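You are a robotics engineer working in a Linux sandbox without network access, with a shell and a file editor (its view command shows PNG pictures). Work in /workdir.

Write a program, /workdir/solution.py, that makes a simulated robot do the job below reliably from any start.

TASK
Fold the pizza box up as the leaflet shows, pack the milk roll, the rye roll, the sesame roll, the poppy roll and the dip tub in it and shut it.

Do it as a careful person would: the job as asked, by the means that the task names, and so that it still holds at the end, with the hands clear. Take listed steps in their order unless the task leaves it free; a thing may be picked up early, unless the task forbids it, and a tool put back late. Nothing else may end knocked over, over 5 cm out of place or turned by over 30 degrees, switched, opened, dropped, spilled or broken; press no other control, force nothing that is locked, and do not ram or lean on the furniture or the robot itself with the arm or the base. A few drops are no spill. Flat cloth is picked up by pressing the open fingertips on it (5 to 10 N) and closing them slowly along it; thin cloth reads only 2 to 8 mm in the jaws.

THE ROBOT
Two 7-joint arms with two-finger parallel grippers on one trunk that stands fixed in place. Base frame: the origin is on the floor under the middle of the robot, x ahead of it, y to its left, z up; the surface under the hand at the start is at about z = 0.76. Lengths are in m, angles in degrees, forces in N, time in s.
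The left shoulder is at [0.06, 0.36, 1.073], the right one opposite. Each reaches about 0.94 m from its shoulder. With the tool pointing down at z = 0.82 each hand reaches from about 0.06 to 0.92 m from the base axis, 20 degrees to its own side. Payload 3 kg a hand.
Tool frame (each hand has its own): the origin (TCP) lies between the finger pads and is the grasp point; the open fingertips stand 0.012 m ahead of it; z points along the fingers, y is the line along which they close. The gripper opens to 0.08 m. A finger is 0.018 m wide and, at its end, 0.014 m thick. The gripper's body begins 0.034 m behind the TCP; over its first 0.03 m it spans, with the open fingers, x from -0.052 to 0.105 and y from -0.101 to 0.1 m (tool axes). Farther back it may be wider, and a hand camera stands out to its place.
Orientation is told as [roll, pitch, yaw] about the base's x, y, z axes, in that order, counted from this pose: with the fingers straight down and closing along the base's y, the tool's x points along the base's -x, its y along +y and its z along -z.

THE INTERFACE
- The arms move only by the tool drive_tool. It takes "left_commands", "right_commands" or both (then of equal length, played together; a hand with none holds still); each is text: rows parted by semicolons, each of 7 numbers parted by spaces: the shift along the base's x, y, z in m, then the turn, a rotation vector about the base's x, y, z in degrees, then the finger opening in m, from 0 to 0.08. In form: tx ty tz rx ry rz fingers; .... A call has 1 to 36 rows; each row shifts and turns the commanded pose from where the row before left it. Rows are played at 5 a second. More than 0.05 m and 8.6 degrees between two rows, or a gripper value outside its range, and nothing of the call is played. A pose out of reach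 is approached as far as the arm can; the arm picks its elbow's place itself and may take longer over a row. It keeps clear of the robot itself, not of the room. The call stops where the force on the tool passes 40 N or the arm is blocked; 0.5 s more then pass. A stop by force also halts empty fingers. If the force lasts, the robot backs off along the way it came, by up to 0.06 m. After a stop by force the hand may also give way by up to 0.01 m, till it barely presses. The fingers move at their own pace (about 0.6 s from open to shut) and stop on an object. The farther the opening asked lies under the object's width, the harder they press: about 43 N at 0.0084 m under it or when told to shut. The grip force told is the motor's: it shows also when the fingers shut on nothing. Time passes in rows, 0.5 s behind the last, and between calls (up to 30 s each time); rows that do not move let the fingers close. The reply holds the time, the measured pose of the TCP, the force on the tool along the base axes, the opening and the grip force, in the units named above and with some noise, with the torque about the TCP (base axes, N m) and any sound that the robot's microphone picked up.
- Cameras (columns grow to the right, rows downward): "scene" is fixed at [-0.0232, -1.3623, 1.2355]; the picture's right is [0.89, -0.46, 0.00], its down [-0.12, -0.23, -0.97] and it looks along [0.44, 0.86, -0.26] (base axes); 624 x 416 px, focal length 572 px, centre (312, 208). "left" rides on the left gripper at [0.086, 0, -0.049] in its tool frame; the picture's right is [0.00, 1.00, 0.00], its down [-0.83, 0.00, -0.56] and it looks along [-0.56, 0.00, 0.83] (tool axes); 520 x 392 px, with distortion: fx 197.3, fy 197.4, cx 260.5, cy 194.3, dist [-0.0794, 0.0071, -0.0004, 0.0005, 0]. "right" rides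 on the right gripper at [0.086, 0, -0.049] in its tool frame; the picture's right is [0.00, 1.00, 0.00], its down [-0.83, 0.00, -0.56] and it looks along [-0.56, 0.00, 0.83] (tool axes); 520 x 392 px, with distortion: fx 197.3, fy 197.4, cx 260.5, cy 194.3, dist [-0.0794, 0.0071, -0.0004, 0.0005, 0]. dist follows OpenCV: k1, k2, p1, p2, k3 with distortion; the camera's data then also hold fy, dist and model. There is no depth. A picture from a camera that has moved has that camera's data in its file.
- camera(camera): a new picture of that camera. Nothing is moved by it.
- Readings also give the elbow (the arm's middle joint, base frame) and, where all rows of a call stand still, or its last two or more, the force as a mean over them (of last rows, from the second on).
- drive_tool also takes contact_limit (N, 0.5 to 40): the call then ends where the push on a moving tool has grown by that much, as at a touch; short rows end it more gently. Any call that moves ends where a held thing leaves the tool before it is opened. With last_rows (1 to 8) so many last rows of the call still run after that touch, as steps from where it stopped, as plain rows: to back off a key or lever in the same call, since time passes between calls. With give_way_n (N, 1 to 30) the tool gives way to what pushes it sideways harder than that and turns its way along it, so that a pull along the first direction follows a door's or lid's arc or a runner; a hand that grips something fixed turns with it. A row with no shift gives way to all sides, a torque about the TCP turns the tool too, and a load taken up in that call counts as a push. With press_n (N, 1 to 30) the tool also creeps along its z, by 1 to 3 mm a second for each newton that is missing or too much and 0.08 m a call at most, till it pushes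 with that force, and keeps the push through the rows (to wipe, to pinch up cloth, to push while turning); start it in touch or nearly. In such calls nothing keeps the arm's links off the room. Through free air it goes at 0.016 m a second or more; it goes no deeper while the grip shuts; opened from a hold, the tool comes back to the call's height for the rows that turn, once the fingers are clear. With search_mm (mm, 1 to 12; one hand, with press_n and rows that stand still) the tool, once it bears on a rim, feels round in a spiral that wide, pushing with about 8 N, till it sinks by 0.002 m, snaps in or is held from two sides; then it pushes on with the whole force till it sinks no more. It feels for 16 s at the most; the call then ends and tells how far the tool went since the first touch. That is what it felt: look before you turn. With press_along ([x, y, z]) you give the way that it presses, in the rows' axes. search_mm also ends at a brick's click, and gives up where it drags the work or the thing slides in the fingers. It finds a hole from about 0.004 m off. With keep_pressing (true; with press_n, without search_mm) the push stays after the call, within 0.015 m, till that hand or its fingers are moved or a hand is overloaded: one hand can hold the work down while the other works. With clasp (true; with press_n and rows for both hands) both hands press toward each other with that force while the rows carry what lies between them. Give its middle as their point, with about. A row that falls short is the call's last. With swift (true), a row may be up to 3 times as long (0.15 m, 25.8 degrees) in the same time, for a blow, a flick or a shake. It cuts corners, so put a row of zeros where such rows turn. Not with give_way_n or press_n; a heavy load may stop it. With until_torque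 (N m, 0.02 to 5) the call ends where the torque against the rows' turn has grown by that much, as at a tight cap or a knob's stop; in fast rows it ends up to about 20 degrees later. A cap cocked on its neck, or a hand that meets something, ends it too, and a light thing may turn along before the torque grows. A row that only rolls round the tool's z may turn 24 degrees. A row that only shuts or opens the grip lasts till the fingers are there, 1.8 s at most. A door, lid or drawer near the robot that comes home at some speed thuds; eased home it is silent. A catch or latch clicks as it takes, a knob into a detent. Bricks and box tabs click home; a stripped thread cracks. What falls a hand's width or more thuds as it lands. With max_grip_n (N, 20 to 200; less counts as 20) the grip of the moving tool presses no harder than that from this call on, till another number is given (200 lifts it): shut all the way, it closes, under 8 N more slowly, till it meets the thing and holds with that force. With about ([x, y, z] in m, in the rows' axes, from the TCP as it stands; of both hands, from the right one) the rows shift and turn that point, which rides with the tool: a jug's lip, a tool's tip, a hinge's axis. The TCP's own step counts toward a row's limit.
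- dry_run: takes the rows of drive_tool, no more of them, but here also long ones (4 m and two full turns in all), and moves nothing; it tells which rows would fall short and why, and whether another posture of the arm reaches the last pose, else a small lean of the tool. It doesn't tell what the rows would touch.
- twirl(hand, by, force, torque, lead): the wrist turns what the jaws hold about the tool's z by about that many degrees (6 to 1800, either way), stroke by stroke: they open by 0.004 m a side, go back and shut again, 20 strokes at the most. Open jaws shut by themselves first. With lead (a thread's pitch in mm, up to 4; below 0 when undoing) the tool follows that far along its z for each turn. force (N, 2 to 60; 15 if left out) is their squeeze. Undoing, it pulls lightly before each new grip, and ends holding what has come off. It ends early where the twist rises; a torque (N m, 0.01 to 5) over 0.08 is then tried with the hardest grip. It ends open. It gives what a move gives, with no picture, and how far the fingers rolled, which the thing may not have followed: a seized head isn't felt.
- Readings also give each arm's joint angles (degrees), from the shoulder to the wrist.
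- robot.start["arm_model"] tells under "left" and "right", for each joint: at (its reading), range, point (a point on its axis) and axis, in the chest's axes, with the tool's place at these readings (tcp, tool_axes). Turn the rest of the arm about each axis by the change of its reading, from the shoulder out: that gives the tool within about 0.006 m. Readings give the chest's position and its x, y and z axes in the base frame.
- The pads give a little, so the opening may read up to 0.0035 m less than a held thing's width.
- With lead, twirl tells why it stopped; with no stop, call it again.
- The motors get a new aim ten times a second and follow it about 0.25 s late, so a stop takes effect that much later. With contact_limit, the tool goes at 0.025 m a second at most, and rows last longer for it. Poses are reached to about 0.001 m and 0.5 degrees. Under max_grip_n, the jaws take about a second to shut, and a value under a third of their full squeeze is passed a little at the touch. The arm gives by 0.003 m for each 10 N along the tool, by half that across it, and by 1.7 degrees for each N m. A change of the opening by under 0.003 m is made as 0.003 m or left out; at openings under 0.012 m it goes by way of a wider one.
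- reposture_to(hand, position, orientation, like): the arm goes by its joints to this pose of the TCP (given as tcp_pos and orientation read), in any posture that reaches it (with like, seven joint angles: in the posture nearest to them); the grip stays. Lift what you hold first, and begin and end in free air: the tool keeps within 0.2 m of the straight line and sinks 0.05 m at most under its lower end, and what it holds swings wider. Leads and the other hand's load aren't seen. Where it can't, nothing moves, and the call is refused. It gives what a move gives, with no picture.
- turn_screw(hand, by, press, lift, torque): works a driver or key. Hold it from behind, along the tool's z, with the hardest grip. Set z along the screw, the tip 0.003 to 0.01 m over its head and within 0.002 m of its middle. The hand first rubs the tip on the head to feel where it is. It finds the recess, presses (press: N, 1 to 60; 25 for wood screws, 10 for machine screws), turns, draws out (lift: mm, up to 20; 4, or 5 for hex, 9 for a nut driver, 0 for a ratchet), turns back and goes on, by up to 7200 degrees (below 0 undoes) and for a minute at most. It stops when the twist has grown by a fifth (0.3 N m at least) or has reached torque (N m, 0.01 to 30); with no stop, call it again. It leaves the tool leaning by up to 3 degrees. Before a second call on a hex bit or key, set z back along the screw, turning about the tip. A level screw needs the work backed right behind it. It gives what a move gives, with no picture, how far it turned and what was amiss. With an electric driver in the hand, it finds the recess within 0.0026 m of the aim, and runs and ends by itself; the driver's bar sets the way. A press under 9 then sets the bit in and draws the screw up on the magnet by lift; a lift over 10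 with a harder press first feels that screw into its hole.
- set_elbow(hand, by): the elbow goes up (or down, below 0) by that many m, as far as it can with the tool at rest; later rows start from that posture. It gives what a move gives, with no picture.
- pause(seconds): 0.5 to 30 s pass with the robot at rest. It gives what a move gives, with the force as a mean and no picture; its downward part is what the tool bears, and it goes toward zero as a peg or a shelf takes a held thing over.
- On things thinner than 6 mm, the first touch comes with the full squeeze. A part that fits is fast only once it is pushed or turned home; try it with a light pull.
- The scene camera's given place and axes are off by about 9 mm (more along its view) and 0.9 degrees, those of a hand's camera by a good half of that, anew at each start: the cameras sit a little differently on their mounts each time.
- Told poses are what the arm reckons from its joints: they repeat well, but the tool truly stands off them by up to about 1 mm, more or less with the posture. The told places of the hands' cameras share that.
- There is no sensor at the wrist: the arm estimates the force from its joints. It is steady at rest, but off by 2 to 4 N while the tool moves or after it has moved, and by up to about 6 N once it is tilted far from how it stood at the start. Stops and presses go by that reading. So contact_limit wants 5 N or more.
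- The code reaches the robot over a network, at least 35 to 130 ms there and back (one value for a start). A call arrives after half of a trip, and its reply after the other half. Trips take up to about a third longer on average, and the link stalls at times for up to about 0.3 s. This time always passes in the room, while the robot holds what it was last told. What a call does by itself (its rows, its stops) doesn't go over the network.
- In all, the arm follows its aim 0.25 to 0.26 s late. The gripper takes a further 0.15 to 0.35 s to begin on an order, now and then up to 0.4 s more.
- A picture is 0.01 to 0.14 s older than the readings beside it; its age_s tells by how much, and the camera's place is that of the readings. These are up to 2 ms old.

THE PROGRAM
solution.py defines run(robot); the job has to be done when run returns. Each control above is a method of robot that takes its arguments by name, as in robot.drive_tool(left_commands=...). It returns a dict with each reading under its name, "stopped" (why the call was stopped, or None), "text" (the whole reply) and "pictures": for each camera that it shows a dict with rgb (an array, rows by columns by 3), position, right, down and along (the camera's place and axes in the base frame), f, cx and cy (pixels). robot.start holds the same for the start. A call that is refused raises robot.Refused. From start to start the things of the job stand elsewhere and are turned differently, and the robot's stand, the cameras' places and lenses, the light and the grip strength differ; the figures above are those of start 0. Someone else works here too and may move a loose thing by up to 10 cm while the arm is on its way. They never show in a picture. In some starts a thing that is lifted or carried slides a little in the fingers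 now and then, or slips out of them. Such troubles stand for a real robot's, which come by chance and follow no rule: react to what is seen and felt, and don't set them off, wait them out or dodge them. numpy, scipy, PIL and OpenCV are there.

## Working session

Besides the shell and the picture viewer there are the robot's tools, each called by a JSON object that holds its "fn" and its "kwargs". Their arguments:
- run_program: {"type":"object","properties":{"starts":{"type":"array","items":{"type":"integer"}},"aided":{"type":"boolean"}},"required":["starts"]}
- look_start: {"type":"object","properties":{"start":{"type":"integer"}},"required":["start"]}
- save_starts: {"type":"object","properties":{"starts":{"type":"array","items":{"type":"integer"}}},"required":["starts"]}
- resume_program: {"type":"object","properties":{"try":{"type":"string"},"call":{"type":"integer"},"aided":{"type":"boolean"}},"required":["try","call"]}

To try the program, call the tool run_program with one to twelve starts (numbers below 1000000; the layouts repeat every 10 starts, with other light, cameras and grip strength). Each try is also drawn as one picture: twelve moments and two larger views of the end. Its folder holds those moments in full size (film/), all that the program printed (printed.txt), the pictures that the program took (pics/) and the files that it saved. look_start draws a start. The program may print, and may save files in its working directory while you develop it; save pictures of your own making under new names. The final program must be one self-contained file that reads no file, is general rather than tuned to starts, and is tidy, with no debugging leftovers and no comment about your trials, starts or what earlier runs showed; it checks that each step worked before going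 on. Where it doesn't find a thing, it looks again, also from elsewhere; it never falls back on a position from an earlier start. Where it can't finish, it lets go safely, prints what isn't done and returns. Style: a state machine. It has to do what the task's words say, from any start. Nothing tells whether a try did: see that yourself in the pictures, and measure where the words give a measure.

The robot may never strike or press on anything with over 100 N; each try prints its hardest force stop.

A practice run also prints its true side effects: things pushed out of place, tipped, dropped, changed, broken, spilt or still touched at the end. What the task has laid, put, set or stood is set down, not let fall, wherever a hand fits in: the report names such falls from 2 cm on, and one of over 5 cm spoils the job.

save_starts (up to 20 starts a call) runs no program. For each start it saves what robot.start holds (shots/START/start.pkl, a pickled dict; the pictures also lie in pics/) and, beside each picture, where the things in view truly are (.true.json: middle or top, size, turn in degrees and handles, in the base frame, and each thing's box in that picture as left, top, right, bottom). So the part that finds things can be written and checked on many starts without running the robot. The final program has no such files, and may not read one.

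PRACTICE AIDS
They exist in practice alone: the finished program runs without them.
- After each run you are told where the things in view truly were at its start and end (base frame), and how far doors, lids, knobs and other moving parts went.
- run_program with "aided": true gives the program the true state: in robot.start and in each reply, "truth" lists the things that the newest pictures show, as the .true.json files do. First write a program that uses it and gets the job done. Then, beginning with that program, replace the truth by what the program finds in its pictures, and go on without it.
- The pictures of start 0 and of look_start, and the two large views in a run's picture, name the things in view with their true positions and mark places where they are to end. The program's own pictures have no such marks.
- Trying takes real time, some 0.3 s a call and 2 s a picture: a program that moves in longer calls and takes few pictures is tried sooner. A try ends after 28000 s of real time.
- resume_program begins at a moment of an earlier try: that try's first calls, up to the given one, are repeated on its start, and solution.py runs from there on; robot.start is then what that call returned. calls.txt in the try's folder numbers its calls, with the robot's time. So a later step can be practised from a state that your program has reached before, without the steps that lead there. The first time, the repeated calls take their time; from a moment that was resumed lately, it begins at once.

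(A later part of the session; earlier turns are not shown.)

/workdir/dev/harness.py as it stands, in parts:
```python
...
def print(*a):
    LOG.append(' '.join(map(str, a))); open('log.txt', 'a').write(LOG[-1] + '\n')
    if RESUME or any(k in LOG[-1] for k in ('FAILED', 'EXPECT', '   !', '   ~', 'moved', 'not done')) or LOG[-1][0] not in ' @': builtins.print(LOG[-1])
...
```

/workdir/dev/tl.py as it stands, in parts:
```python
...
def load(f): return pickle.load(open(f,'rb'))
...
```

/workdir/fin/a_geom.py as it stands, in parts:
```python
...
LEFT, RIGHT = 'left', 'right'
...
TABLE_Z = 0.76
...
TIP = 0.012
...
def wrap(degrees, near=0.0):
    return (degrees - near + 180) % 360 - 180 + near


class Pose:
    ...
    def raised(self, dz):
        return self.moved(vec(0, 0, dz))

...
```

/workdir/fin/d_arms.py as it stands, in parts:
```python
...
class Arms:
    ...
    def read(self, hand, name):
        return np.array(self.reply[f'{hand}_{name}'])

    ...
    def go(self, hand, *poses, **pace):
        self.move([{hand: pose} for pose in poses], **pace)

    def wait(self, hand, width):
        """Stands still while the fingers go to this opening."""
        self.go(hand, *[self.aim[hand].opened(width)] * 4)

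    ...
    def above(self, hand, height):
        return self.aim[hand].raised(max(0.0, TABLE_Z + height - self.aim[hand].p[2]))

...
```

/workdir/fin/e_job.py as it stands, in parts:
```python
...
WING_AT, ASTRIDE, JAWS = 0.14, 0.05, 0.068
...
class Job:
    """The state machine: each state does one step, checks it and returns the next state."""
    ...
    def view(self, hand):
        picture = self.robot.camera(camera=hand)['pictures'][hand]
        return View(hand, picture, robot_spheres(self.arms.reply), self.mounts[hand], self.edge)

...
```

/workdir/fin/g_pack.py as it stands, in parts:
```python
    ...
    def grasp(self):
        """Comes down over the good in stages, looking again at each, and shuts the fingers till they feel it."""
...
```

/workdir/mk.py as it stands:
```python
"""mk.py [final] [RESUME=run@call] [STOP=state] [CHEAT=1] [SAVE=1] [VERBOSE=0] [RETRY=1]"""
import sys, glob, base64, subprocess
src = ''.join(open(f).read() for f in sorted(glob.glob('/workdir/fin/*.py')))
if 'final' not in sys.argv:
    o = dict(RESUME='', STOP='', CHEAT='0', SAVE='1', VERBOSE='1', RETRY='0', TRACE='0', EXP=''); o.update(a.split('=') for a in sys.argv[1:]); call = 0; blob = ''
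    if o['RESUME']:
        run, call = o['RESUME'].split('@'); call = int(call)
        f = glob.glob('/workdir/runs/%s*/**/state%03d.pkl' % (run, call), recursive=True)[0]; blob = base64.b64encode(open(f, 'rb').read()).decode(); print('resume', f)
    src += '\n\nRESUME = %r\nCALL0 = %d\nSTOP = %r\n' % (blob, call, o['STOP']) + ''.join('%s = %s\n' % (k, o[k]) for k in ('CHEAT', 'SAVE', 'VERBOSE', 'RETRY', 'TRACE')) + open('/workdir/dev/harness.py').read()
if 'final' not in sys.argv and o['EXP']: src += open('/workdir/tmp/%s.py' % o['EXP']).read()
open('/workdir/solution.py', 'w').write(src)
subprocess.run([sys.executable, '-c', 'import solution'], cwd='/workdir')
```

{"fn": "run_program", "kwargs": {"starts": [21,1030,1031,1032,1033,1034,1035,1036,1038,1039], "aided": true}}

```text
start 21: the program ran to its end; ended at 842 s after 476 calls; force stops 0; side effects: none; picture: runs/089_start21/film.png
truly, at the start (base frame, m): pizza box middle [0.627, -0.153, 0.761], turned 165.0 degrees; milk roll middle [0.487, 0.222, 0.782], turned -90.0 degrees; pizza box inside top [0.627, -0.155, 0.763], turned 165.0 degrees; rye roll middle [0.487, 0.138, 0.781], turned -65.0 degrees; sesame roll middle [0.573, 0.222, 0.781], turned -40.0 degrees; poppy roll middle [0.573, 0.138, 0.781], turned -15.0 degrees; dip tub middle [0.671, 0.11, 0.773], turned -81.0 degrees; pizza box right side middle [0.513, -0.124, 0.761], turned to 0.0 degrees (shut 90.0, open 0.0); pizza box right back ear middle [0.482, -0.242, 0.761], turned to 0.0 degrees (shut 90.0, open 0.0); pizza box right front ear middle [0.543, -0.005, 0.761], turned to -0.0 degrees (shut 90.0, open 0.0); pizza box back wall middle [0.596, -0.273, 0.761], turned to -0.0 degrees (shut 90.0,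 open 0.0); pizza box front wall middle [0.658, -0.034, 0.761], turned to -0.0 degrees (shut 90.0, open 0.0); pizza box wall top middle [0.665, -0.005, 0.761], turned to -0.0 degrees (shut 90.0, open 0.0); pizza box inner wall middle [0.673, 0.023, 0.761], turned to -0.0 degrees (shut 90.0, open 0.0); pizza box left side middle [0.741, -0.183, 0.761], turned to 0.0 degrees (shut 90.0, open 0.0); pizza box leaflet middle [0.83, 0.26, 0.893], turned -75.0 degrees
truly, at the end (base frame, m): pizza box wall top middle [0.519, -0.025, 0.815], turned to 87.4 degrees (shut 90.0, open 0.0); pizza box lid middle [0.519, -0.126, 0.814], turned to 92.7 degrees (shut 90.0, open 0.0); pizza box lid flap middle [0.519, -0.033, 0.791], turned to 87.0 degrees (shut 90.0, open 0.0); pizza box inner wall middle [0.519, -0.029, 0.789], turned to 91.8 degrees (shut 90.0, open 0.0); pizza box front wall middle [0.519, -0.022, 0.788], turned to 89.5 degrees (shut 90.0, open 0.0); pizza box right lid wing middle [0.433, -0.123, 0.793], turned to 92.0 degrees (shut 90.0, open 0.0); pizza box right side middle [0.427, -0.119, 0.788], turned to 89.6 degrees (shut 90.0, open 0.0); pizza box left lid wing middle [0.605, -0.122, 0.793], turned to 92.2 degrees (shut 90.0, open 0.0); pizza box left side middle [0.61, -0.118, 0.788], turned to 90.4 degrees (shut 90.0, open 0.0); pizza box back wall middle [0.519, -0.216, 0.788], turned to 87.6 degrees (shut 90.0, open 0.0); bread board middle [0.53, 0.18, 0.764], turned -90.0 degrees
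truly, parts that move: pizza box right side turns from 90 (shut) to 0 (open) degrees: 0 at the start, 0 to 155.4 on the way, 89.6 at the end; pizza box right back ear turns from 90 (shut) to 0 (open) degrees: 0 at the start, -60.1 to 163.3 on the way, 89.5 at the end; pizza box right front ear turns from 90 (shut) to 0 (open) degrees: -0 at the start, -52.4 to 162 on the way, 89.6 at the end; pizza box back wall turns from 90 (shut) to 0 (open) degrees: -0 at the start, -0.1 to 90.5 on the way, 87.6 at the end; pizza box front wall turns from 90 (shut) to 0 (open) degrees: -0 at the start, -0.4 to 90.5 on the way, 89.5 at the end; pizza box wall top turns from 90 (shut) to 0 (open) degrees: -0 at the start, -0 to 97.2 on the way, 87.4 at the end; pizza box inner wall turns from 90 (shut) to 0 (open) degrees: -0 at the start, -0 to 110.9 on the way, 91.8 at the end; pizza box left side turns from 90 (shut) to 0 (open) degrees: 0 at the start, -0.1 to 156.4 on the way, 90.4 at the end
   ! stayed behind 329 sesame roll
   ! stayed behind 386 poppy roll

start 1030: the program ran to its end; ended at 771 s after 423 calls; force stops 0; side effects: none; picture: runs/089_start1030/film.png
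truly, at the start (base frame, m): pizza box middle [0.604, -0.254, 0.761], turned -178.0 degrees; milk roll middle [0.475, 0.113, 0.782], turned -80.0 degrees; pizza box inside top [0.604, -0.256, 0.763], turned -178.0 degrees; rye roll middle [0.489, 0.03, 0.781], turned -55.0 degrees; sesame roll middle [0.56, 0.127, 0.781], turned -30.0 degrees; poppy roll middle [0.574, 0.044, 0.781], turned -5.0 degrees; dip tub middle [0.669, 0.04, 0.773], turned -88.0 degrees; pizza box back wall middle [0.608, -0.378, 0.761], turned to -0.0 degrees (shut 90.0, open 0.0); bread board middle [0.525, 0.078, 0.764], turned -80.0 degrees; pizza box right back ear middle [0.49, -0.381, 0.761], turned to 0.0 degrees (shut 90.0, open 0.0); pizza box left back ear middle [0.726, -0.373, 0.761], turned to 0.0 degrees (shut 90.0, open 0.0); pizza box right side middle [0.486, -0.258, 0.761], turned to 0.0 degrees (shut 90.0, open 0.0); pizza box left side middle [0.722, -0.25, 0.761], turned to 0.0 degrees (shut 90.0, open 0.0); pizza box lid middle [0.612, -0.495, 0.761], turned to 0.0 degrees (shut 90.0, open 0.0); pizza box right lid wing middle [0.504, -0.503, 0.761], turned to 0.0 degrees (shut 90.0, open 0.0); pizza box left lid wing middle [0.72, -0.495, 0.761], turned to 0.0 degrees (shut 90.0, open 0.0)
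truly, at the end (base frame, m): pizza box wall top middle [0.524, -0.071, 0.815], turned to 88.0 degrees (shut 90.0, open 0.0); pizza box lid middle [0.524, -0.171, 0.813], turned to 92.9 degrees (shut 90.0, open 0.0); pizza box lid flap middle [0.524, -0.079, 0.79], turned to 86.8 degrees (shut 90.0, open 0.0); pizza box inner wall middle [0.524, -0.075, 0.789], turned to 91.2 degrees (shut 90.0, open 0.0); pizza box front wall middle [0.524, -0.067, 0.788], turned to 89.5 degrees (shut 90.0, open 0.0); pizza box right lid wing middle [0.44, -0.168, 0.793], turned to 98.9 degrees (shut 90.0, open 0.0); pizza box left lid wing middle [0.608, -0.168, 0.793], turned to 98.5 degrees (shut 90.0, open 0.0); pizza box right side middle [0.432, -0.165, 0.788], turned to 89.4 degrees (shut 90.0, open 0.0); pizza box left side middle [0.615, -0.164, 0.788], turned to 90.1 degrees (shut 90.0, open 0.0); pizza box back wall middle [0.524, -0.262, 0.788], turned to 87.7 degrees (shut 90.0, open 0.0); bread board middle [0.525, 0.078, 0.764], turned -80.0 degrees; pizza box leaflet middle [0.829, 0.158, 0.893], turned -79.0 degrees
truly, parts that move: pizza box back wall turns from 90 (shut) to 0 (open) degrees: -0 at the start, -0.1 to 90.5 on the way, 87.7 at the end; pizza box right back ear turns from 90 (shut) to 0 (open) degrees: 0 at the start, -60 to 161.6 on the way, 89.5 at the end; pizza box left back ear turns from 90 (shut) to 0 (open) degrees: 0 at the start, -55.5 to 163.3 on the way, 89.5 at the end; pizza box right side turns from 90 (shut) to 0 (open) degrees: 0 at the start, 0 to 155.4 on the way, 89.4 at the end; pizza box left side turns from 90 (shut) to 0 (open) degrees: 0 at the start, -0.1 to 156.5 on the way, 90.1 at the end; pizza box lid turns from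 90 (shut) to 0 (open) degrees: 0 at the start, -3.2 to 92.9 on the way, 92.9 at the end; pizza box right lid wing turns from 90 (shut) to 0 (open) degrees: 0 at the start, 0 to 172 on the way, 98.9 at the end; pizza box left lid wing turns from 90 (shut) to 0 (open) degrees: 0 at the start, 0 to 172 on the way, 98.5 at the end

start 1031: the program ran to its end; ended at 821 s after 469 calls; force stops 0; side effects: none; picture: runs/089_start1031/film.png
truly, at the start (base frame, m): pizza box middle [0.627, -0.153, 0.761], turned 165.0 degrees; milk roll middle [0.487, 0.222, 0.782], turned -90.0 degrees; pizza box inside top [0.627, -0.155, 0.763], turned 165.0 degrees; rye roll middle [0.487, 0.138, 0.781], turned -65.0 degrees; sesame roll middle [0.573, 0.222, 0.781], turned -40.0 degrees; poppy roll middle [0.573, 0.138, 0.781], turned -15.0 degrees; dip tub middle [0.671, 0.11, 0.773], turned -81.0 degrees; pizza box back wall middle [0.596, -0.273, 0.761], turned to -0.0 degrees (shut 90.0, open 0.0); pizza box left back ear middle [0.711, -0.302, 0.761], turned to 0.0 degrees (shut 90.0, open 0.0); bread board middle [0.53, 0.18, 0.764], turned -90.0 degrees; pizza box left side middle [0.741, -0.183, 0.761], turned to 0.0 degrees (shut 90.0, open 0.0); pizza box leaflet middle [0.83, 0.26, 0.893], turned -75.0 degrees; pizza box right back ear middle [0.482, -0.242, 0.761], turned to 0.0 degrees (shut 90.0, open 0.0); pizza box right side middle [0.513, -0.124, 0.761], turned to 0.0 degrees (shut 90.0, open 0.0); pizza box lid middle [0.567, -0.387, 0.761], turned to 0.0 degrees (shut 90.0, open 0.0); pizza box left lid wing middle [0.67, -0.417, 0.761], turned to 0.0 degrees (shut 90.0, open 0.0)
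truly, at the end (base frame, m): pizza box wall top middle [0.526, -0.025, 0.815], turned to 87.1 degrees (shut 90.0, open 0.0); pizza box lid middle [0.523, -0.126, 0.813], turned to 93.1 degrees (shut 90.0, open 0.0); pizza box lid flap middle [0.526, -0.034, 0.79], turned to 86.7 degrees (shut 90.0, open 0.0); pizza box inner wall middle [0.526, -0.029, 0.789], turned to 92.1 degrees (shut 90.0, open 0.0); pizza box front wall middle [0.526, -0.022, 0.788], turned to 89.5 degrees (shut 90.0, open 0.0); pizza box right lid wing middle [0.438, -0.12, 0.792], turned to 93.4 degrees (shut 90.0, open 0.0); pizza box right side middle [0.432, -0.116, 0.788], turned to 89.8 degrees (shut 90.0, open 0.0); pizza box left side middle [0.615, -0.121, 0.788], turned to 89.7 degrees (shut 90.0, open 0.0); pizza box back wall middle [0.521, -0.216, 0.788], turned to 87.7 degrees (shut 90.0, open 0.0); bread board middle [0.53, 0.18, 0.764], turned -90.0 degrees
truly, parts that move: pizza box back wall turns from 90 (shut) to 0 (open) degrees: -0 at the start, -0.1 to 90.5 on the way, 87.7 at the end; pizza box left back ear turns from 90 (shut) to 0 (open) degrees: 0 at the start, -54.8 to 161.9 on the way, 89.5 at the end; pizza box left side turns from 90 (shut) to 0 (open) degrees: 0 at the start, -0.1 to 156.6 on the way, 89.7 at the end; pizza box right back ear turns from 90 (shut) to 0 (open) degrees: 0 at the start, -59.4 to 162.9 on the way, 89.5 at the end; pizza box right side turns from 90 (shut) to 0 (open) degrees: 0 at the start, 0 to 155.2 on the way, 89.8 at the end; pizza box lid turns from 90 (shut) to 0 (open) degrees: 0 at the start, -3.2 to 93.1 on the way, 93.1 at the end; pizza box left lid wing turns from 90 (shut) to 0 (open) degrees: 0 at the start,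 0 to 172 on the way, 93.2 at the end; pizza box front wall turns from 90 (shut) to 0 (open) degrees: -0 at the start, -0.2 to 90.5 on the way, 89.5 at the end
   moved milk roll [ 24. -17.] 0.008 hand z 0.05
   moved milk roll [ 24. -17.] 0.008 hand z 0.09
   ! stayed behind 379 poppy roll

start 1032: the program ran to its end; ended at 830 s after 443 calls; force stops 0; side effects: none; picture: runs/089_start1032/film.png
truly, at the start (base frame, m): pizza box middle [0.549, -0.22, 0.761], turned -157.0 degrees; milk roll middle [0.437, 0.172, 0.782], turned -90.0 degrees; pizza box inside top [0.55, -0.222, 0.763], turned -157.0 degrees; rye roll middle [0.437, 0.088, 0.781], turned -65.0 degrees; sesame roll middle [0.523, 0.172, 0.781], turned -40.0 degrees; poppy roll middle [0.523, 0.088, 0.781], turned -15.0 degrees; dip tub middle [0.621, 0.085, 0.773], turned -82.0 degrees; pizza box leaflet middle [0.78, 0.21, 0.893], turned -75.0 degrees; bread board middle [0.48, 0.13, 0.764], turned -90.0 degrees; pizza box back wall middle [0.598, -0.333, 0.761], turned to -0.0 degrees (shut 90.0, open 0.0); pizza box right back ear middle [0.489, -0.379, 0.761], turned to 0.0 degrees (shut 90.0, open 0.0); pizza box right side middle [0.44, -0.267, 0.761], turned to 0.0 degrees (shut 90.0, open 0.0); pizza box left back ear middle [0.706, -0.286, 0.761], turned to 0.0 degrees (shut 90.0, open 0.0); pizza box left side middle [0.658, -0.174, 0.761], turned to 0.0 degrees (shut 90.0, open 0.0); pizza box lid middle [0.644, -0.442, 0.761], turned to 0.0 degrees (shut 90.0, open 0.0); pizza box front wall middle [0.5, -0.107, 0.761], turned to -0.0 degrees (shut 90.0, open 0.0)
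truly, at the end (base frame, m): pizza box wall top middle [0.509, -0.026, 0.815], turned to 87.8 degrees (shut 90.0, open 0.0); pizza box lid middle [0.508, -0.127, 0.813], turned to 93.0 degrees (shut 90.0, open 0.0); pizza box lid flap middle [0.509, -0.035, 0.79], turned to 86.8 degrees (shut 90.0, open 0.0); pizza box inner wall middle [0.509, -0.03, 0.789], turned to 91.4 degrees (shut 90.0, open 0.0); pizza box front wall middle [0.509, -0.023, 0.788], turned to 89.5 degrees (shut 90.0, open 0.0); pizza box right lid wing middle [0.425, -0.124, 0.793], turned to 98.8 degrees (shut 90.0, open 0.0); pizza box left lid wing middle [0.592, -0.124, 0.793], turned to 98.4 degrees (shut 90.0, open 0.0); pizza box right side middle [0.417, -0.12, 0.788], turned to 90.0 degrees (shut 90.0, open 0.0); pizza box left side middle [0.6, -0.12, 0.788], turned to 89.9 degrees (shut 90.0, open 0.0); pizza box back wall middle [0.508, -0.218, 0.788], turned to 87.7 degrees (shut 90.0, open 0.0); bread board middle [0.48, 0.13, 0.764], turned -90.0 degrees; pizza box leaflet middle [0.78, 0.21, 0.893], turned -75.0 degrees
truly, parts that move: pizza box back wall turns from 90 (shut) to 0 (open) degrees: -0 at the start, -0.2 to 90.5 on the way, 87.7 at the end; pizza box right back ear turns from 90 (shut) to 0 (open) degrees: 0 at the start, -60.6 to 162.5 on the way, 89.5 at the end; pizza box right side turns from 90 (shut) to 0 (open) degrees: 0 at the start, 0 to 155.6 on the way, 90 at the end; pizza box left back ear turns from 90 (shut) to 0 (open) degrees: 0 at the start, -55.1 to 162.3 on the way, 89.5 at the end; pizza box left side turns from 90 (shut) to 0 (open) degrees: 0 at the start, -0.1 to 156.5 on the way, 89.9 at the end; pizza box lid turns from 90 (shut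) to 0 (open) degrees: 0 at the start, -3.3 to 93 on the way, 93 at the end; pizza box front wall turns from 90 (shut) to 0 (open) degrees: -0 at the start, -0.4 to 90.5 on the way, 89.5 at the end; pizza box right front ear turns from 90 (shut) to 0 (open) degrees: -0 at the start, -53 to 162.5 on the way, 89.6 at the end
   moved sesame roll [-83.  -3.] 0.008 hand z 0.05

start 1033: the program ran to its end; ended at 804 s after 442 calls; force stops 0; side effects: none; picture: runs/089_start1033/film.png
truly, at the start (base frame, m): pizza box middle [0.608, -0.288, 0.761], turned -171.0 degrees; milk roll middle [0.47, 0.145, 0.782], turned -77.0 degrees; pizza box inside top [0.608, -0.29, 0.763], turned -171.0 degrees; rye roll middle [0.488, 0.063, 0.781], turned -52.0 degrees; sesame roll middle [0.554, 0.164, 0.781], turned -27.0 degrees; poppy roll middle [0.572, 0.082, 0.781], turned -2.0 degrees; dip tub middle [0.671, 0.062, 0.773], turned -99.0 degrees; bread board middle [0.521, 0.114, 0.764], turned -77.0 degrees; pizza box front wall middle [0.588, -0.166, 0.761], turned to -0.0 degrees (shut 90.0, open 0.0); pizza box right side middle [0.491, -0.307, 0.761], turned to 0.0 degrees (shut 90.0, open 0.0); pizza box wall top middle [0.583, -0.137, 0.761], turned to -0.0 degrees (shut 90.0, open 0.0); pizza box right front ear middle [0.472, -0.186, 0.761], turned to -0.0 degrees (shut 90.0, open 0.0); pizza box inner wall middle [0.579, -0.108, 0.761], turned to -0.0 degrees (shut 90.0, open 0.0); pizza box left side middle [0.725, -0.269, 0.761], turned to 0.0 degrees (shut 90.0, open 0.0); pizza box leaflet middle [0.83, 0.16, 0.893], turned -75.0 degrees; pizza box left front ear middle [0.705, -0.148, 0.761], turned to -0.0 degrees (shut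 90.0, open 0.0)
truly, at the end (base frame, m): pizza box wall top middle [0.521, -0.031, 0.815], turned to 87.7 degrees (shut 90.0, open 0.0); pizza box lid middle [0.521, -0.131, 0.813], turned to 92.9 degrees (shut 90.0, open 0.0); pizza box lid flap middle [0.521, -0.039, 0.79], turned to 86.8 degrees (shut 90.0, open 0.0); pizza box inner wall middle [0.521, -0.035, 0.789], turned to 91.5 degrees (shut 90.0, open 0.0); pizza box front wall middle [0.521, -0.028, 0.788], turned to 89.5 degrees (shut 90.0, open 0.0); pizza box right lid wing middle [0.437, -0.128, 0.793], turned to 98.4 degrees (shut 90.0, open 0.0); pizza box right side middle [0.43, -0.125, 0.788], turned to 89.7 degrees (shut 90.0, open 0.0); pizza box left side middle [0.613, -0.124, 0.788], turned to 89.8 degrees (shut 90.0, open 0.0); pizza box back wall middle [0.521, -0.222, 0.788], turned to 87.7 degrees (shut 90.0, open 0.0); bread board middle [0.521, 0.114, 0.764], turned -77.0 degrees; pizza box leaflet middle [0.83, 0.16, 0.893], turned -75.0 degrees
truly, parts that move: pizza box front wall turns from 90 (shut) to 0 (open) degrees: -0 at the start, -0.3 to 90.5 on the way, 89.5 at the end; pizza box right side turns from 90 (shut) to 0 (open) degrees: 0 at the start, 0 to 155.4 on the way, 89.7 at the end; pizza box wall top turns from 90 (shut) to 0 (open) degrees: -0 at the start, -0 to 97.7 on the way, 87.7 at the end; pizza box right front ear turns from 90 (shut) to 0 (open) degrees: -0 at the start, -52.6 to 161.8 on the way, 89.6 at the end; pizza box inner wall turns from 90 (shut) to 0 (open) degrees: -0 at the start, -0 to 111 on the way, 91.5 at the end; pizza box left side turns from 90 (shut) to 0 (open) degrees: 0 at the start, -0.1 to 156.5 on the way, 89.8 at the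 end; pizza box left front ear turns from 90 (shut) to 0 (open) degrees: -0 at the start, -63.8 to 163.5 on the way, 89.6 at the end; pizza box back wall turns from 90 (shut) to 0 (open) degrees: -0 at the start, -0.1 to 90.5 on the way, 87.7 at the end

start 1034: the program ran to its end; ended at 858 s after 489 calls; force stops 0; side effects: none; picture: runs/089_start1034/film.png
truly, at the start (base frame, m): pizza box middle [0.563, -0.32, 0.761], turned -164.0 degrees; milk roll middle [0.487, 0.072, 0.782], turned -90.0 degrees; pizza box inside top [0.564, -0.322, 0.763], turned -164.0 degrees; rye roll middle [0.487, -0.012, 0.781], turned -65.0 degrees; sesame roll middle [0.573, 0.072, 0.781], turned -40.0 degrees; poppy roll middle [0.573, -0.012, 0.781], turned -15.0 degrees; dip tub middle [0.666, -0.011, 0.773], turned -77.0 degrees; pizza box right front ear middle [0.417, -0.234, 0.761], turned to -0.0 degrees (shut 90.0, open 0.0); pizza box right side middle [0.449, -0.352, 0.761], turned to 0.0 degrees (shut 90.0, open 0.0); pizza box front wall middle [0.53, -0.201, 0.761], turned to -0.0 degrees (shut 90.0, open 0.0); pizza box wall top middle [0.522, -0.172, 0.761], turned to -0.0 degrees (shut 90.0, open 0.0); pizza box inner wall middle [0.514, -0.144, 0.761], turned to 0.0 degrees (shut 90.0, open 0.0); pizza box right back ear middle [0.483, -0.47, 0.761], turned to 0.0 degrees (shut 90.0, open 0.0); pizza box back wall middle [0.596, -0.439, 0.761], turned to -0.0 degrees (shut 90.0, open 0.0); pizza box left front ear middle [0.644, -0.17, 0.761], turned to -0.0 degrees (shut 90.0, open 0.0); pizza box left side middle [0.677, -0.288, 0.761], turned to 0.0 degrees (shut 90.0, open 0.0)
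truly, at the end (base frame, m): pizza box wall top middle [0.522, -0.106, 0.815], turned to 87.3 degrees (shut 90.0, open 0.0); pizza box lid middle [0.523, -0.207, 0.814], turned to 92.5 degrees (shut 90.0, open 0.0); pizza box lid flap middle [0.522, -0.115, 0.792], turned to 87.2 degrees (shut 90.0, open 0.0); pizza box inner wall middle [0.522, -0.11, 0.789], turned to 92.0 degrees (shut 90.0, open 0.0); pizza box front wall middle [0.522, -0.103, 0.788], turned to 89.5 degrees (shut 90.0, open 0.0); pizza box right lid wing middle [0.436, -0.204, 0.793], turned to 91.1 degrees (shut 90.0, open 0.0); pizza box left lid wing middle [0.609, -0.203, 0.793], turned to 90.9 degrees (shut 90.0, open 0.0); pizza box right side middle [0.431, -0.2, 0.788], turned to 90.0 degrees (shut 90.0, open 0.0); pizza box left side middle [0.614, -0.199, 0.788], turned to 89.7 degrees (shut 90.0, open 0.0); pizza box back wall middle [0.523, -0.297, 0.788], turned to 87.6 degrees (shut 90.0, open 0.0); bread board middle [0.53, 0.03, 0.764], turned -90.0 degrees; pizza box leaflet middle [0.83, 0.11, 0.893], turned -75.0 degrees
truly, parts that move: pizza box right front ear turns from 90 (shut) to 0 (open) degrees: -0 at the start, -52.5 to 163.1 on the way, 89.6 at the end; pizza box right side turns from 90 (shut) to 0 (open) degrees: 0 at the start, 0 to 155.3 on the way, 90 at the end; pizza box front wall turns from 90 (shut) to 0 (open) degrees: -0 at the start, -0.1 to 90.5 on the way, 89.5 at the end; pizza box wall top turns from 90 (shut) to 0 (open) degrees: -0 at the start, -0 to 97.8 on the way, 87.3 at the end; pizza box inner wall turns from 90 (shut) to 0 (open) degrees: 0 at the start, 0 to 110 on the way, 92 at the end; pizza box right back ear turns from 90 (shut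) to 0 (open) degrees: 0 at the start, -59.8 to 163 on the way, 89.5 at the end; pizza box back wall turns from 90 (shut) to 0 (open) degrees: -0 at the start, -0.1 to 90.5 on the way, 87.6 at the end; pizza box left front ear turns from 90 (shut) to 0 (open) degrees: -0 at the start, -63.5 to 162.8 on the way, 89.6 at the end
   ! stayed behind 391 poppy roll

start 1035: the program ran to its end; ended at 815 s after 458 calls; force stops 0; side effects: none; picture: runs/089_start1035/film.png
truly, at the start (base frame, m): pizza box middle [0.717, -0.247, 0.761], turned -176.0 degrees; milk roll middle [0.582, 0.175, 0.782], turned -87.0 degrees; pizza box inside top [0.717, -0.249, 0.763], turned -176.0 degrees; rye roll middle [0.587, 0.091, 0.781], turned -62.0 degrees; sesame roll middle [0.668, 0.18, 0.781], turned -37.0 degrees; poppy roll middle [0.672, 0.096, 0.781], turned -12.0 degrees; dip tub middle [0.775, 0.09, 0.773], turned -90.0 degrees; bread board middle [0.627, 0.136, 0.764], turned -87.0 degrees; pizza box right side middle [0.599, -0.256, 0.761], turned to 0.0 degrees (shut 90.0, open 0.0); pizza box right front ear middle [0.59, -0.134, 0.761], turned to -0.0 degrees (shut 90.0, open 0.0); pizza box right back ear middle [0.608, -0.378, 0.761], turned to 0.0 degrees (shut 90.0, open 0.0); pizza box leaflet middle [0.93, 0.21, 0.893], turned -75.0 degrees; pizza box front wall middle [0.707, -0.124, 0.761], turned to -0.0 degrees (shut 90.0, open 0.0); pizza box wall top middle [0.705, -0.094, 0.761], turned to -0.0 degrees (shut 90.0, open 0.0); pizza box back wall middle [0.726, -0.37, 0.761], turned to -0.0 degrees (shut 90.0, open 0.0)
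truly, at the end (base frame, m): pizza box wall top middle [0.621, -0.026, 0.815], turned to 87.7 degrees (shut 90.0, open 0.0); pizza box lid middle [0.62, -0.126, 0.813], turned to 93.1 degrees (shut 90.0, open 0.0); pizza box lid flap middle [0.621, -0.034, 0.79], turned to 86.7 degrees (shut 90.0, open 0.0); pizza box inner wall middle [0.621, -0.029, 0.789], turned to 91.5 degrees (shut 90.0, open 0.0); pizza box front wall middle [0.621, -0.022, 0.788], turned to 89.5 degrees (shut 90.0, open 0.0); pizza box right lid wing middle [0.534, -0.123, 0.792], turned to 91.7 degrees (shut 90.0, open 0.0); pizza box right side middle [0.529, -0.119, 0.788], turned to 89.5 degrees (shut 90.0, open 0.0); pizza box left side middle [0.712, -0.12, 0.788], turned to 90.1 degrees (shut 90.0, open 0.0); pizza box back wall middle [0.62, -0.217, 0.788], turned to 87.7 degrees (shut 90.0, open 0.0); bread board middle [0.627, 0.136, 0.764], turned -87.0 degrees; pizza box leaflet middle [0.93, 0.21, 0.893], turned -75.0 degrees
truly, parts that move: pizza box right side turns from 90 (shut) to 0 (open) degrees: 0 at the start, 0 to 155.2 on the way, 89.5 at the end; pizza box right front ear turns from 90 (shut) to 0 (open) degrees: -0 at the start, -52.6 to 162.5 on the way, 89.6 at the end; pizza box right back ear turns from 90 (shut) to 0 (open) degrees: 0 at the start, -59.4 to 162.7 on the way, 89.5 at the end; pizza box front wall turns from 90 (shut) to 0 (open) degrees: -0 at the start, -0.4 to 90.5 on the way, 89.5 at the end; pizza box wall top turns from 90 (shut) to 0 (open) degrees: -0 at the start, -0 to 97.7 on the way, 87.7 at the end; pizza box back wall turns from 90 (shut) to 0 (open) degrees: -0 at the start, -0.1 to 90.5 on the way, 87.7 at the end; pizza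 box inner wall turns from 90 (shut) to 0 (open) degrees: -0 at the start, -0 to 104.5 on the way, 91.5 at the end; pizza box right lid wing turns from 90 (shut) to 0 (open) degrees: 0 at the start, 0 to 172 on the way, 91.7 at the end
   ! 396 stow stopped in row 4 (left hand): the held thing left the tool; the commanded pose is now the 
   moved dip tub [192. 256.] 0.0 hand z 0.125

start 1036: the program ran to its end; ended at 875 s after 493 calls; force stops 0; side effects: none; picture: runs/089_start1036/film.png
truly, at the start (base frame, m): pizza box middle [0.552, -0.188, 0.761], turned 150.0 degrees; milk roll middle [0.435, 0.242, 0.782], turned -88.0 degrees; pizza box inside top [0.551, -0.189, 0.763], turned 150.0 degrees; rye roll middle [0.439, 0.158, 0.781], turned -63.0 degrees; sesame roll middle [0.521, 0.245, 0.781], turned -38.0 degrees; poppy roll middle [0.525, 0.162, 0.781], turned -13.0 degrees; dip tub middle [0.625, 0.14, 0.773], turned -90.0 degrees; pizza box front wall middle [0.613, -0.08, 0.761], turned to -0.0 degrees (shut 90.0, open 0.0); pizza box wall top middle [0.628, -0.054, 0.761], turned to -0.0 degrees (shut 90.0, open 0.0); pizza box right side middle [0.449, -0.129, 0.761], turned to 0.0 degrees (shut 90.0, open 0.0); pizza box right front ear middle [0.51, -0.023, 0.761], turned to -0.0 degrees (shut 90.0, open 0.0); pizza box inner wall middle [0.642, -0.029, 0.761], turned to -0.0 degrees (shut 90.0, open 0.0); bread board middle [0.48, 0.202, 0.764], turned -88.0 degrees; pizza box left side middle [0.655, -0.246, 0.761], turned to 0.0 degrees (shut 90.0, open 0.0); pizza box left front ear middle [0.715, -0.139, 0.761], turned to -0.0 degrees (shut 90.0, open 0.0); pizza box back wall middle [0.491, -0.295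, 0.761], turned to -0.0 degrees (shut 90.0, open 0.0)
truly, at the end (base frame, m): pizza box wall top middle [0.506, -0.024, 0.815], turned to 86.9 degrees (shut 90.0, open 0.0); pizza box lid middle [0.506, -0.125, 0.814], turned to 92.9 degrees (shut 90.0, open 0.0); pizza box lid flap middle [0.506, -0.032, 0.79], turned to 86.9 degrees (shut 90.0, open 0.0); pizza box inner wall middle [0.506, -0.028, 0.789], turned to 92.4 degrees (shut 90.0, open 0.0); pizza box front wall middle [0.505, -0.021, 0.788], turned to 89.5 degrees (shut 90.0, open 0.0); pizza box right lid wing middle [0.422, -0.122, 0.793], turned to 98.3 degrees (shut 90.0, open 0.0); pizza box right side middle [0.415, -0.118, 0.788], turned to 89.6 degrees (shut 90.0, open 0.0); pizza box left side middle [0.598, -0.117, 0.788], turned to 90.0 degrees (shut 90.0, open 0.0); pizza box back wall middle [0.507, -0.215, 0.788], turned to 87.7 degrees (shut 90.0, open 0.0); bread board middle [0.48, 0.202, 0.764], turned -87.0 degrees; pizza box leaflet middle [0.78, 0.26, 0.893], turned -75.0 degrees
truly, parts that move: pizza box front wall turns from 90 (shut) to 0 (open) degrees: -0 at the start, -0.5 to 90.5 on the way, 89.5 at the end; pizza box wall top turns from 90 (shut) to 0 (open) degrees: -0 at the start, -0 to 97.4 on the way, 86.9 at the end; pizza box right side turns from 90 (shut) to 0 (open) degrees: 0 at the start, 0 to 155.2 on the way, 89.6 at the end; pizza box right front ear turns from 90 (shut) to 0 (open) degrees: -0 at the start, -52.2 to 162.9 on the way, 89.6 at the end; pizza box inner wall turns from 90 (shut) to 0 (open) degrees: -0 at the start, -0 to 111.3 on the way, 92.4 at the end; pizza box left side turns from 90 (shut) to 0 (open) degrees: 0 at the start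, -0.1 to 156.3 on the way, 90 at the end; pizza box left front ear turns from 90 (shut) to 0 (open) degrees: -0 at the start, -62.9 to 163.7 on the way, 89.6 at the end; pizza box back wall turns from 90 (shut) to 0 (open) degrees: -0 at the start, -0.7 to 90.5 on the way, 87.7 at the end
   ! stayed behind 384 poppy roll
   ! stayed behind 411 poppy roll

start 1038: the program ran to its end; ended at 803 s after 425 calls; force stops 0; side effects: none; picture: runs/089_start1038/film.png
truly, at the start (base frame, m): pizza box middle [0.614, -0.149, 0.761], turned -175.0 degrees; milk roll middle [0.479, 0.215, 0.782], turned -83.0 degrees; pizza box inside top [0.614, -0.15, 0.763], turned -175.0 degrees; rye roll middle [0.49, 0.132, 0.781], turned -58.0 degrees; sesame roll middle [0.564, 0.226, 0.781], turned -33.0 degrees; poppy roll middle [0.575, 0.143, 0.781], turned -8.0 degrees; dip tub middle [0.668, 0.147, 0.773], turned -91.0 degrees; pizza box front wall middle [0.603, -0.026, 0.761], turned to -0.0 degrees (shut 90.0, open 0.0); pizza box left side middle [0.731, -0.139, 0.761], turned to 0.0 degrees (shut 90.0, open 0.0); pizza box right side middle [0.496, -0.158, 0.761], turned to 0.0 degrees (shut 90.0, open 0.0); pizza box wall top middle [0.601, 0.004, 0.761], turned to -0.0 degrees (shut 90.0, open 0.0); pizza box left front ear middle [0.721, -0.017, 0.761], turned to -0.0 degrees (shut 90.0, open 0.0); pizza box back wall middle [0.624, -0.271, 0.761], turned to -0.0 degrees (shut 90.0, open 0.0); pizza box right front ear middle [0.486, -0.036, 0.761], turned to -0.0 degrees (shut 90.0, open 0.0); pizza box inner wall middle [0.599, 0.033, 0.761], turned to -0.0 degrees (shut 90.0, open 0.0); pizza box left back ear middle [0.741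, -0.261, 0.761], turned to 0.0 degrees (shut 90.0, open 0.0)
truly, at the end (base frame, m): pizza box wall top middle [0.52, -0.025, 0.815], turned to 87.6 degrees (shut 90.0, open 0.0); pizza box lid middle [0.521, -0.126, 0.814], turned to 92.9 degrees (shut 90.0, open 0.0); pizza box lid flap middle [0.52, -0.033, 0.791], turned to 86.9 degrees (shut 90.0, open 0.0); pizza box inner wall middle [0.52, -0.029, 0.789], turned to 91.6 degrees (shut 90.0, open 0.0); pizza box front wall middle [0.52, -0.022, 0.788], turned to 89.5 degrees (shut 90.0, open 0.0); pizza box right lid wing middle [0.434, -0.123, 0.793], turned to 91.0 degrees (shut 90.0, open 0.0); pizza box right side middle [0.429, -0.119, 0.788], turned to 89.5 degrees (shut 90.0, open 0.0); pizza box left side middle [0.612, -0.118, 0.788], turned to 90.1 degrees (shut 90.0, open 0.0); pizza box back wall middle [0.521, -0.216, 0.788], turned to 87.6 degrees (shut 90.0, open 0.0); bread board middle [0.527, 0.179, 0.764], turned -83.0 degrees
truly, parts that move: pizza box front wall turns from 90 (shut) to 0 (open) degrees: -0 at the start, -0.3 to 90.5 on the way, 89.5 at the end; pizza box left side turns from 90 (shut) to 0 (open) degrees: 0 at the start, -0.1 to 156.3 on the way, 90.1 at the end; pizza box right side turns from 90 (shut) to 0 (open) degrees: 0 at the start, 0 to 155.3 on the way, 89.5 at the end; pizza box wall top turns from 90 (shut) to 0 (open) degrees: -0 at the start, -0 to 97.3 on the way, 87.6 at the end; pizza box left front ear turns from 90 (shut) to 0 (open) degrees: -0 at the start, -63.2 to 163 on the way, 89.6 at the end; pizza box back wall turns from 90 (shut) to 0 (open) degrees: -0 at the start, -0.1 to 90.5 on the way, 87.6 at the end; pizza box right front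 ear turns from 90 (shut) to 0 (open) degrees: -0 at the start, -52.5 to 162.8 on the way, 89.6 at the end; pizza box inner wall turns from 90 (shut) to 0 (open) degrees: -0 at the start, -0 to 105.8 on the way, 91.6 at the end

start 1039: the program ran to its end; ended at 836 s after 447 calls; force stops 0; side effects: none; picture: runs/089_start1039/film.png
truly, at the start (base frame, m): pizza box middle [0.676, -0.15, 0.761], turned -165.0 degrees; milk roll middle [0.584, 0.204, 0.782], turned -92.0 degrees; pizza box inside top [0.676, -0.152, 0.763], turned -165.0 degrees; rye roll middle [0.581, 0.12, 0.781], turned -67.0 degrees; sesame roll middle [0.67, 0.201, 0.781], turned -42.0 degrees; poppy roll middle [0.667, 0.117, 0.781], turned -17.0 degrees; dip tub middle [0.766, 0.131, 0.773], turned -91.0 degrees; bread board middle [0.626, 0.161, 0.764], turned -92.0 degrees; pizza box inner wall middle [0.627, 0.026, 0.761], turned to -0.0 degrees (shut 90.0, open 0.0); pizza box right side middle [0.562, -0.182, 0.761], turned to 0.0 degrees (shut 90.0, open 0.0); pizza box wall top middle [0.635, -0.003, 0.761], turned to -0.0 degrees (shut 90.0, open 0.0); pizza box right back ear middle [0.594, -0.3, 0.761], turned to 0.0 degrees (shut 90.0, open 0.0); pizza box right front ear middle [0.529, -0.064, 0.761], turned to -0.0 degrees (shut 90.0, open 0.0); pizza box front wall middle [0.643, -0.032, 0.761], turned to -0.0 degrees (shut 90.0, open 0.0); pizza box left front ear middle [0.757, -0.001, 0.761], turned to -0.0 degrees (shut 90.0, open 0.0); pizza box leaflet middle [0.93, 0.26, 0.893], turned -75.0 degrees
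truly, at the end (base frame, m): pizza box wall top middle [0.621, -0.026, 0.815], turned to 88.0 degrees (shut 90.0, open 0.0); pizza box lid middle [0.621, -0.127, 0.813], turned to 93.0 degrees (shut 90.0, open 0.0); pizza box lid flap middle [0.621, -0.035, 0.79], turned to 86.8 degrees (shut 90.0, open 0.0); pizza box inner wall middle [0.621, -0.03, 0.789], turned to 91.3 degrees (shut 90.0, open 0.0); pizza box front wall middle [0.621, -0.023, 0.788], turned to 89.5 degrees (shut 90.0, open 0.0); pizza box right lid wing middle [0.535, -0.124, 0.793], turned to 92.5 degrees (shut 90.0, open 0.0); pizza box right side middle [0.529, -0.12, 0.788], turned to 89.8 degrees (shut 90.0, open 0.0); pizza box left lid wing middle [0.708, -0.124, 0.792], turned to 90.9 degrees (shut 90.0, open 0.0); pizza box left side middle [0.713, -0.12, 0.788], turned to 90.0 degrees (shut 90.0, open 0.0); pizza box back wall middle [0.621, -0.218, 0.788], turned to 87.7 degrees (shut 90.0, open 0.0); bread board middle [0.626, 0.161, 0.764], turned -92.0 degrees
truly, parts that move: pizza box inner wall turns from 90 (shut) to 0 (open) degrees: -0 at the start, -0 to 108.1 on the way, 91.3 at the end; pizza box right side turns from 90 (shut) to 0 (open) degrees: 0 at the start, 0 to 155.2 on the way, 89.8 at the end; pizza box wall top turns from 90 (shut) to 0 (open) degrees: -0 at the start, -0 to 97.4 on the way, 88 at the end; pizza box right back ear turns from 90 (shut) to 0 (open) degrees: 0 at the start, -59.4 to 162.4 on the way, 89.5 at the end; pizza box right front ear turns from 90 (shut) to 0 (open) degrees: -0 at the start, -52.3 to 162.2 on the way, 89.6 at the end; pizza box front wall turns from 90 (shut) to 0 (open) degrees: -0 at the start, -0.1 to 90.5 on the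 way, 89.5 at the end; pizza box left front ear turns from 90 (shut) to 0 (open) degrees: -0 at the start, -63.2 to 163.5 on the way, 89.6 at the end; pizza box back wall turns from 90 (shut) to 0 (open) degrees: -0 at the start, -0.1 to 90.5 on the way, 87.7 at the end
```

```bash
cd /workdir; grep -A40 "@39[0-9] stow" runs/089_start1035/log.txt | cut -c1-170 | head -40; for s in 21 1031 1034 1036; do echo == $s; grep -E "feel|stayed|see .*(poppy|sesame)" runs/089_start$s/log.txt | sed -E 's/ [0-9.]+\/[-0-9.]+ [0-9.]+\/[-0-9.]+ [0-9.]+\/[-0-9.]+ [0-9.]+\/[-0-9.]+ [0-9.]+\/[-0-9.]+ =/ =/; s/see [0-9]+ //; s/ +/ /g; s/floor [0-9.\/]+//' | grep -B4 -A7 stayed | tr '\n' ';' ; echo; done
```

```text
@395 stow
   ! 396 stow stopped in row 4 (left hand): the held thing left the tool; the commanded pose is now the 
@402 grasp
   moved dip tub [192. 256.] 0.0 hand z 0.125
   see 404 dip tub None 
@404 find_good
   see 407 dip tub None 
   see 409 dip tub [0. 0.] yaw -8 floor 0.000/0.000 
@409 grasp
   see 411 dip tub [1. 1.] yaw -8 floor 0.000/0.000 
   see 414 dip tub [1. 1.] yaw -31 floor 0.000/0.000 
   feel 50.5 51.2/17.0 51.2/17.1 51.2/16.5 51.2/16.9 51.2/16.7 51.2/16.7 = 16.70
@421 stow
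@427 grasp
   see 429 dip tub [2. 1.] yaw -11 floor 0.003/0.003 lies [-2. -2.] tilt 0
@429 find_good
@429 raise_lid
   look 434 (0.615 -0.121 0.0) err 1.1 1.0 -0.1 285/329 | bw 22/? lid -1/-3
@440 tuck_flap
@449 press_lid
   look 458 (0.621 -0.119 0.0) err 0.3 1.5 -0.5 392/473 | bw 87/? lid 90/93
== 21
 feel 50.5 51.7/6.2 = 6.03; sesame roll [0. 2.] yaw 2  ; sesame roll [2. 1.] yaw -1  ; feel 50.5 50.6/1.8 = 1.48; ! stayed behind 329 sesame roll; feel 50.5 50.1/0.1 = 0.08; sesame roll [0. 1.] yaw 0  ; sesame roll [2. 1.] yaw 0  ; feel 50.5 50.6/1.0 = 1.08; sesame roll [2. 1.] yaw 0  lies [0. 0.] tilt 0; poppy roll [-0. 2.] yaw 1  ; poppy roll [0. 2.] yaw -3  ; feel 50.5 49.9/0.1 = 0.00; feel 48.9 49.0/0.3 = 0.65; feel 47.3 47.4/1.4 = 1.02; ! stayed behind 386 poppy roll; feel 47.3 46.9/0.2 = 0.05; poppy roll [0. 3.] yaw 1  ; poppy roll [-0. 3.] yaw -3  ; feel 50.5 49.9/0.0 = 0.03; feel 48.9 48.5/1.1 = 0.35; feel 47.3 46.7/0.7 = 0.98; poppy roll [1. 2.] yaw 0  lies [ 0. -2.] tilt 0;
== 1031
 poppy roll [0. 1.] yaw -4  ; feel 50.5 50.5/0.0 = 0.05; feel 48.9 48.5/0.8 = 0.38; feel 47.3 46.5/1.5 = 1.48; ! stayed behind 379 poppy roll; feel 47.3 46.2/0.1 = 0.05; poppy roll [0. 1.] yaw 1  ; poppy roll [1. 1.] yaw -3  ; feel 50.5 50.2/0.0 = 0.08; feel 48.9 49.8/0.5 = 0.43; feel 47.3 47.2/1.4 = 0.70; poppy roll [1. 0.] yaw 1  lies [ 0. -0.] tilt 0;
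== 1034
 poppy roll [-0. -1.] yaw -8  ; feel 50.5 50.8/0.1 = 0.05; feel 48.9 49.1/0.6 = 0.60; feel 47.3 47.5/1.2 = 0.75; ! stayed behind 391 poppy roll; feel 47.3 47.1/0.1 = 0.08; poppy roll [-1. 0.] yaw 0  ; poppy roll [-0. 0.] yaw 0  ; feel 50.5 49.9/0.1 = 0.08; feel 48.9 49.9/0.0 = 0.20; feel 47.3 47.3/0.4 = 0.57; feel 45.7 45.8/1.7 = 1.32;
== 1036
 poppy roll [ 0. -0.] yaw -2  ; feel 50.5 50.0/0.1 = 0.05; feel 48.9 49.0/0.2 = 0.18; feel 47.3 47.5/1.7 = 1.22; ! stayed behind 384 poppy roll; feel 47.3 47.0/0.0 = 0.05; poppy roll [1. 0.] yaw -3  ; poppy roll [1. 0.] yaw -3  ; feel 50.5 50.0/0.0 = 0.08; feel 48.9 49.0/1.1 = 0.68; ! stayed behind 411 poppy roll; feel 48.9 49.0/0.1 = 0.03; poppy roll [0. 0.] yaw -3  ; poppy roll [1. 0.] yaw -7  ; feel 50.5 50.0/0.2 = 0.25; feel 48.9 49.8/0.0 = 0.73; poppy roll [ 1. -0.] yaw -2  lies [-1. 1.] tilt 0; feel 50.5 51.2/20.2 = 20.50;
```

```bash
cd /workdir; python - <<'E'
import json
for i in (1034,1036,20):
    for x in json.load(open(f'shots/{i}/pics/000_left.true.json'))['things']:
        if 'roll' in x['name'] or 'tub' in x['name']: print(i,{k:v for k,v in x.items() if k not in('box',)})
E
grep -n -E "^@|poppy" runs/089_start1034/log.txt | sed -n '/@3[4-9]/,/@42/p' | head -30; ls runs/089_start1034/pics | grep png | tr '\n' ' ' | cut -c700-1300
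```

```text
1034 {'name': 'milk roll', 'centre': [0.487, 0.072, 0.782], 'size': [0.054, 0.05, 0.027], 'yaw': -90.0, 'tilt': 0, 'foot_top_z': [0.768, 0.795]}
1034 {'name': 'rye roll', 'centre': [0.487, -0.012, 0.781], 'size': [0.054, 0.05, 0.027], 'yaw': -65.0, 'tilt': 0, 'foot_top_z': [0.768, 0.795]}
1034 {'name': 'sesame roll', 'centre': [0.573, 0.072, 0.781], 'size': [0.054, 0.05, 0.026], 'yaw': -40.0, 'tilt': 0, 'foot_top_z': [0.768, 0.794]}
1034 {'name': 'poppy roll', 'centre': [0.573, -0.012, 0.781], 'size': [0.054, 0.05, 0.027], 'yaw': -15.0, 'tilt': 0, 'foot_top_z': [0.768, 0.795]}
1034 {'name': 'dip tub', 'centre': [0.666, -0.011, 0.773], 'size': [0.053, 0.053, 0.026], 'yaw': -77.0, 'tilt': 0, 'foot_top_z': [0.76, 0.786]}
1036 {'name': 'milk roll', 'centre': [0.435, 0.242, 0.782], 'size': [0.054, 0.05, 0.027], 'yaw': -88.0, 'tilt': 0, 'foot_top_z': [0.768, 0.795]}
1036 {'name': 'rye roll', 'centre': [0.439, 0.158, 0.781], 'size': [0.054, 0.05, 0.027], 'yaw': -63.0, 'tilt': 0, 'foot_top_z': [0.768, 0.795]}
1036 {'name': 'sesame roll', 'centre': [0.521, 0.245, 0.781], 'size': [0.054, 0.05, 0.026], 'yaw': -38.0, 'tilt': 0, 'foot_top_z': [0.768, 0.794]}
1036 {'name': 'poppy roll', 'centre': [0.525, 0.162, 0.781], 'size': [0.054, 0.05, 0.027], 'yaw': -13.0, 'tilt': 0, 'foot_top_z': [0.768, 0.795]}
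1036 {'name': 'dip tub', 'centre': [0.625, 0.14, 0.773], 'size': [0.053, 0.053, 0.026], 'yaw': -90.0, 'tilt': 0, 'foot_top_z': [0.76, 0.786]}
20 {'name': 'milk roll', 'centre': [0.475, 0.113, 0.782], 'size': [0.054, 0.05, 0.027], 'yaw': -80.0, 'tilt': 0, 'foot_top_z': [0.768, 0.795]}
20 {'name': 'rye roll', 'centre': [0.489, 0.03, 0.781], 'size': [0.054, 0.05, 0.027], 'yaw': -55.0, 'tilt': 0, 'foot_top_z': [0.768, 0.795]}
20 {'name': 'sesame roll', 'centre': [0.56, 0.127, 0.781], 'size': [0.054, 0.05, 0.026], 'yaw': -30.0, 'tilt': 0, 'foot_top_z': [0.768, 0.794]}
20 {'name': 'poppy roll', 'centre': [0.574, 0.044, 0.781], 'size': [0.054, 0.05, 0.027], 'yaw': -5.0, 'tilt': 0, 'foot_top_z': [0.768, 0.795]}
20 {'name': 'dip tub', 'centre': [0.669, 0.04, 0.773], 'size': [0.053, 0.053, 0.026], 'yaw': -88.0, 'tilt': 0, 'foot_top_z': [0.76, 0.786]}
70:@352 stow
71:@358 grasp
73:@360 find_good
74:@361 grasp
75:   see 363 poppy roll [-0.  0.] yaw 0 floor 0.008/0.008 
76:   see 366 poppy roll [-0. -1.] yaw -8 floor 0.008/0.008 
81:@388 stow
82:   ! stayed behind 391 poppy roll
84:@396 grasp
85:   see 398 poppy roll [-1.  0.] yaw 0 floor 0.008/0.008 
86:   see 401 poppy roll [-0.  0.] yaw 0 floor 0.008/0.008 
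93:@431 stow
94:@437 grasp
95:   see 439 poppy roll [-1. -0.] yaw 0 floor 0.003/0.003 lies [ 1. -1.] tilt 0
96:@439 find_good
97:@440 grasp
101:@452 stow
102:@458 grasp
104:@460 find_good
105:@460 raise_lid
107:@471 tuck_flap
108:@480 press_lid
7_left.png 450_left.png 484_left.png 490_left.png 493_left.png 496_left.png 506_left.png 511_left.png 515_left.png 516_right.png 532_left.png 541_left.png 542_right.png 
```

```bash
cd /workdir; cat > tmp/x13.py <<'E'

def exp(job):
    arms = job.arms
    def rel(tag):
        job.view(LEFT); t = job.robot.T.get(job.good); a = arms.aim[LEFT]
        print('   ', tag, t and np.round(a.axes.T @ (t['centre'] - a.p) * 1000), t and ('z %.0f' % ((t['foot_top_z'][0] - TABLE_Z) * 1000), 'tilt', t['tilt'], 'yaw', round(wrap(2 * (t['yaw'] - a.yaw)) / 2)), arms.read(LEFT, 'gripper_width'))
    for rep in range(5):
        if Job.grasp(job).__name__ != 'stow': continue
        rel('shut'); z0 = arms.aim[LEFT].p[2] - TABLE_Z - TIP
        if rep < 9:
            arms.go(LEFT, arms.aim[LEFT].raised(0.015), step=0.015); rel('15')
            arms.go(LEFT, arms.aim[LEFT].raised(0.015), step=0.015); rel('30')
        arms.go(LEFT, arms.aim[LEFT].raised(-0.0295), step=0.012)
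        arms.wait(LEFT, JAWS); arms.go(LEFT, arms.above(LEFT, 0.1))
E
python mk.py RESUME=089_start1034@361 VERBOSE=0 EXP=x13 SAVE=0
```

```text
resume /workdir/runs/089_start1034/state361.pkl
```

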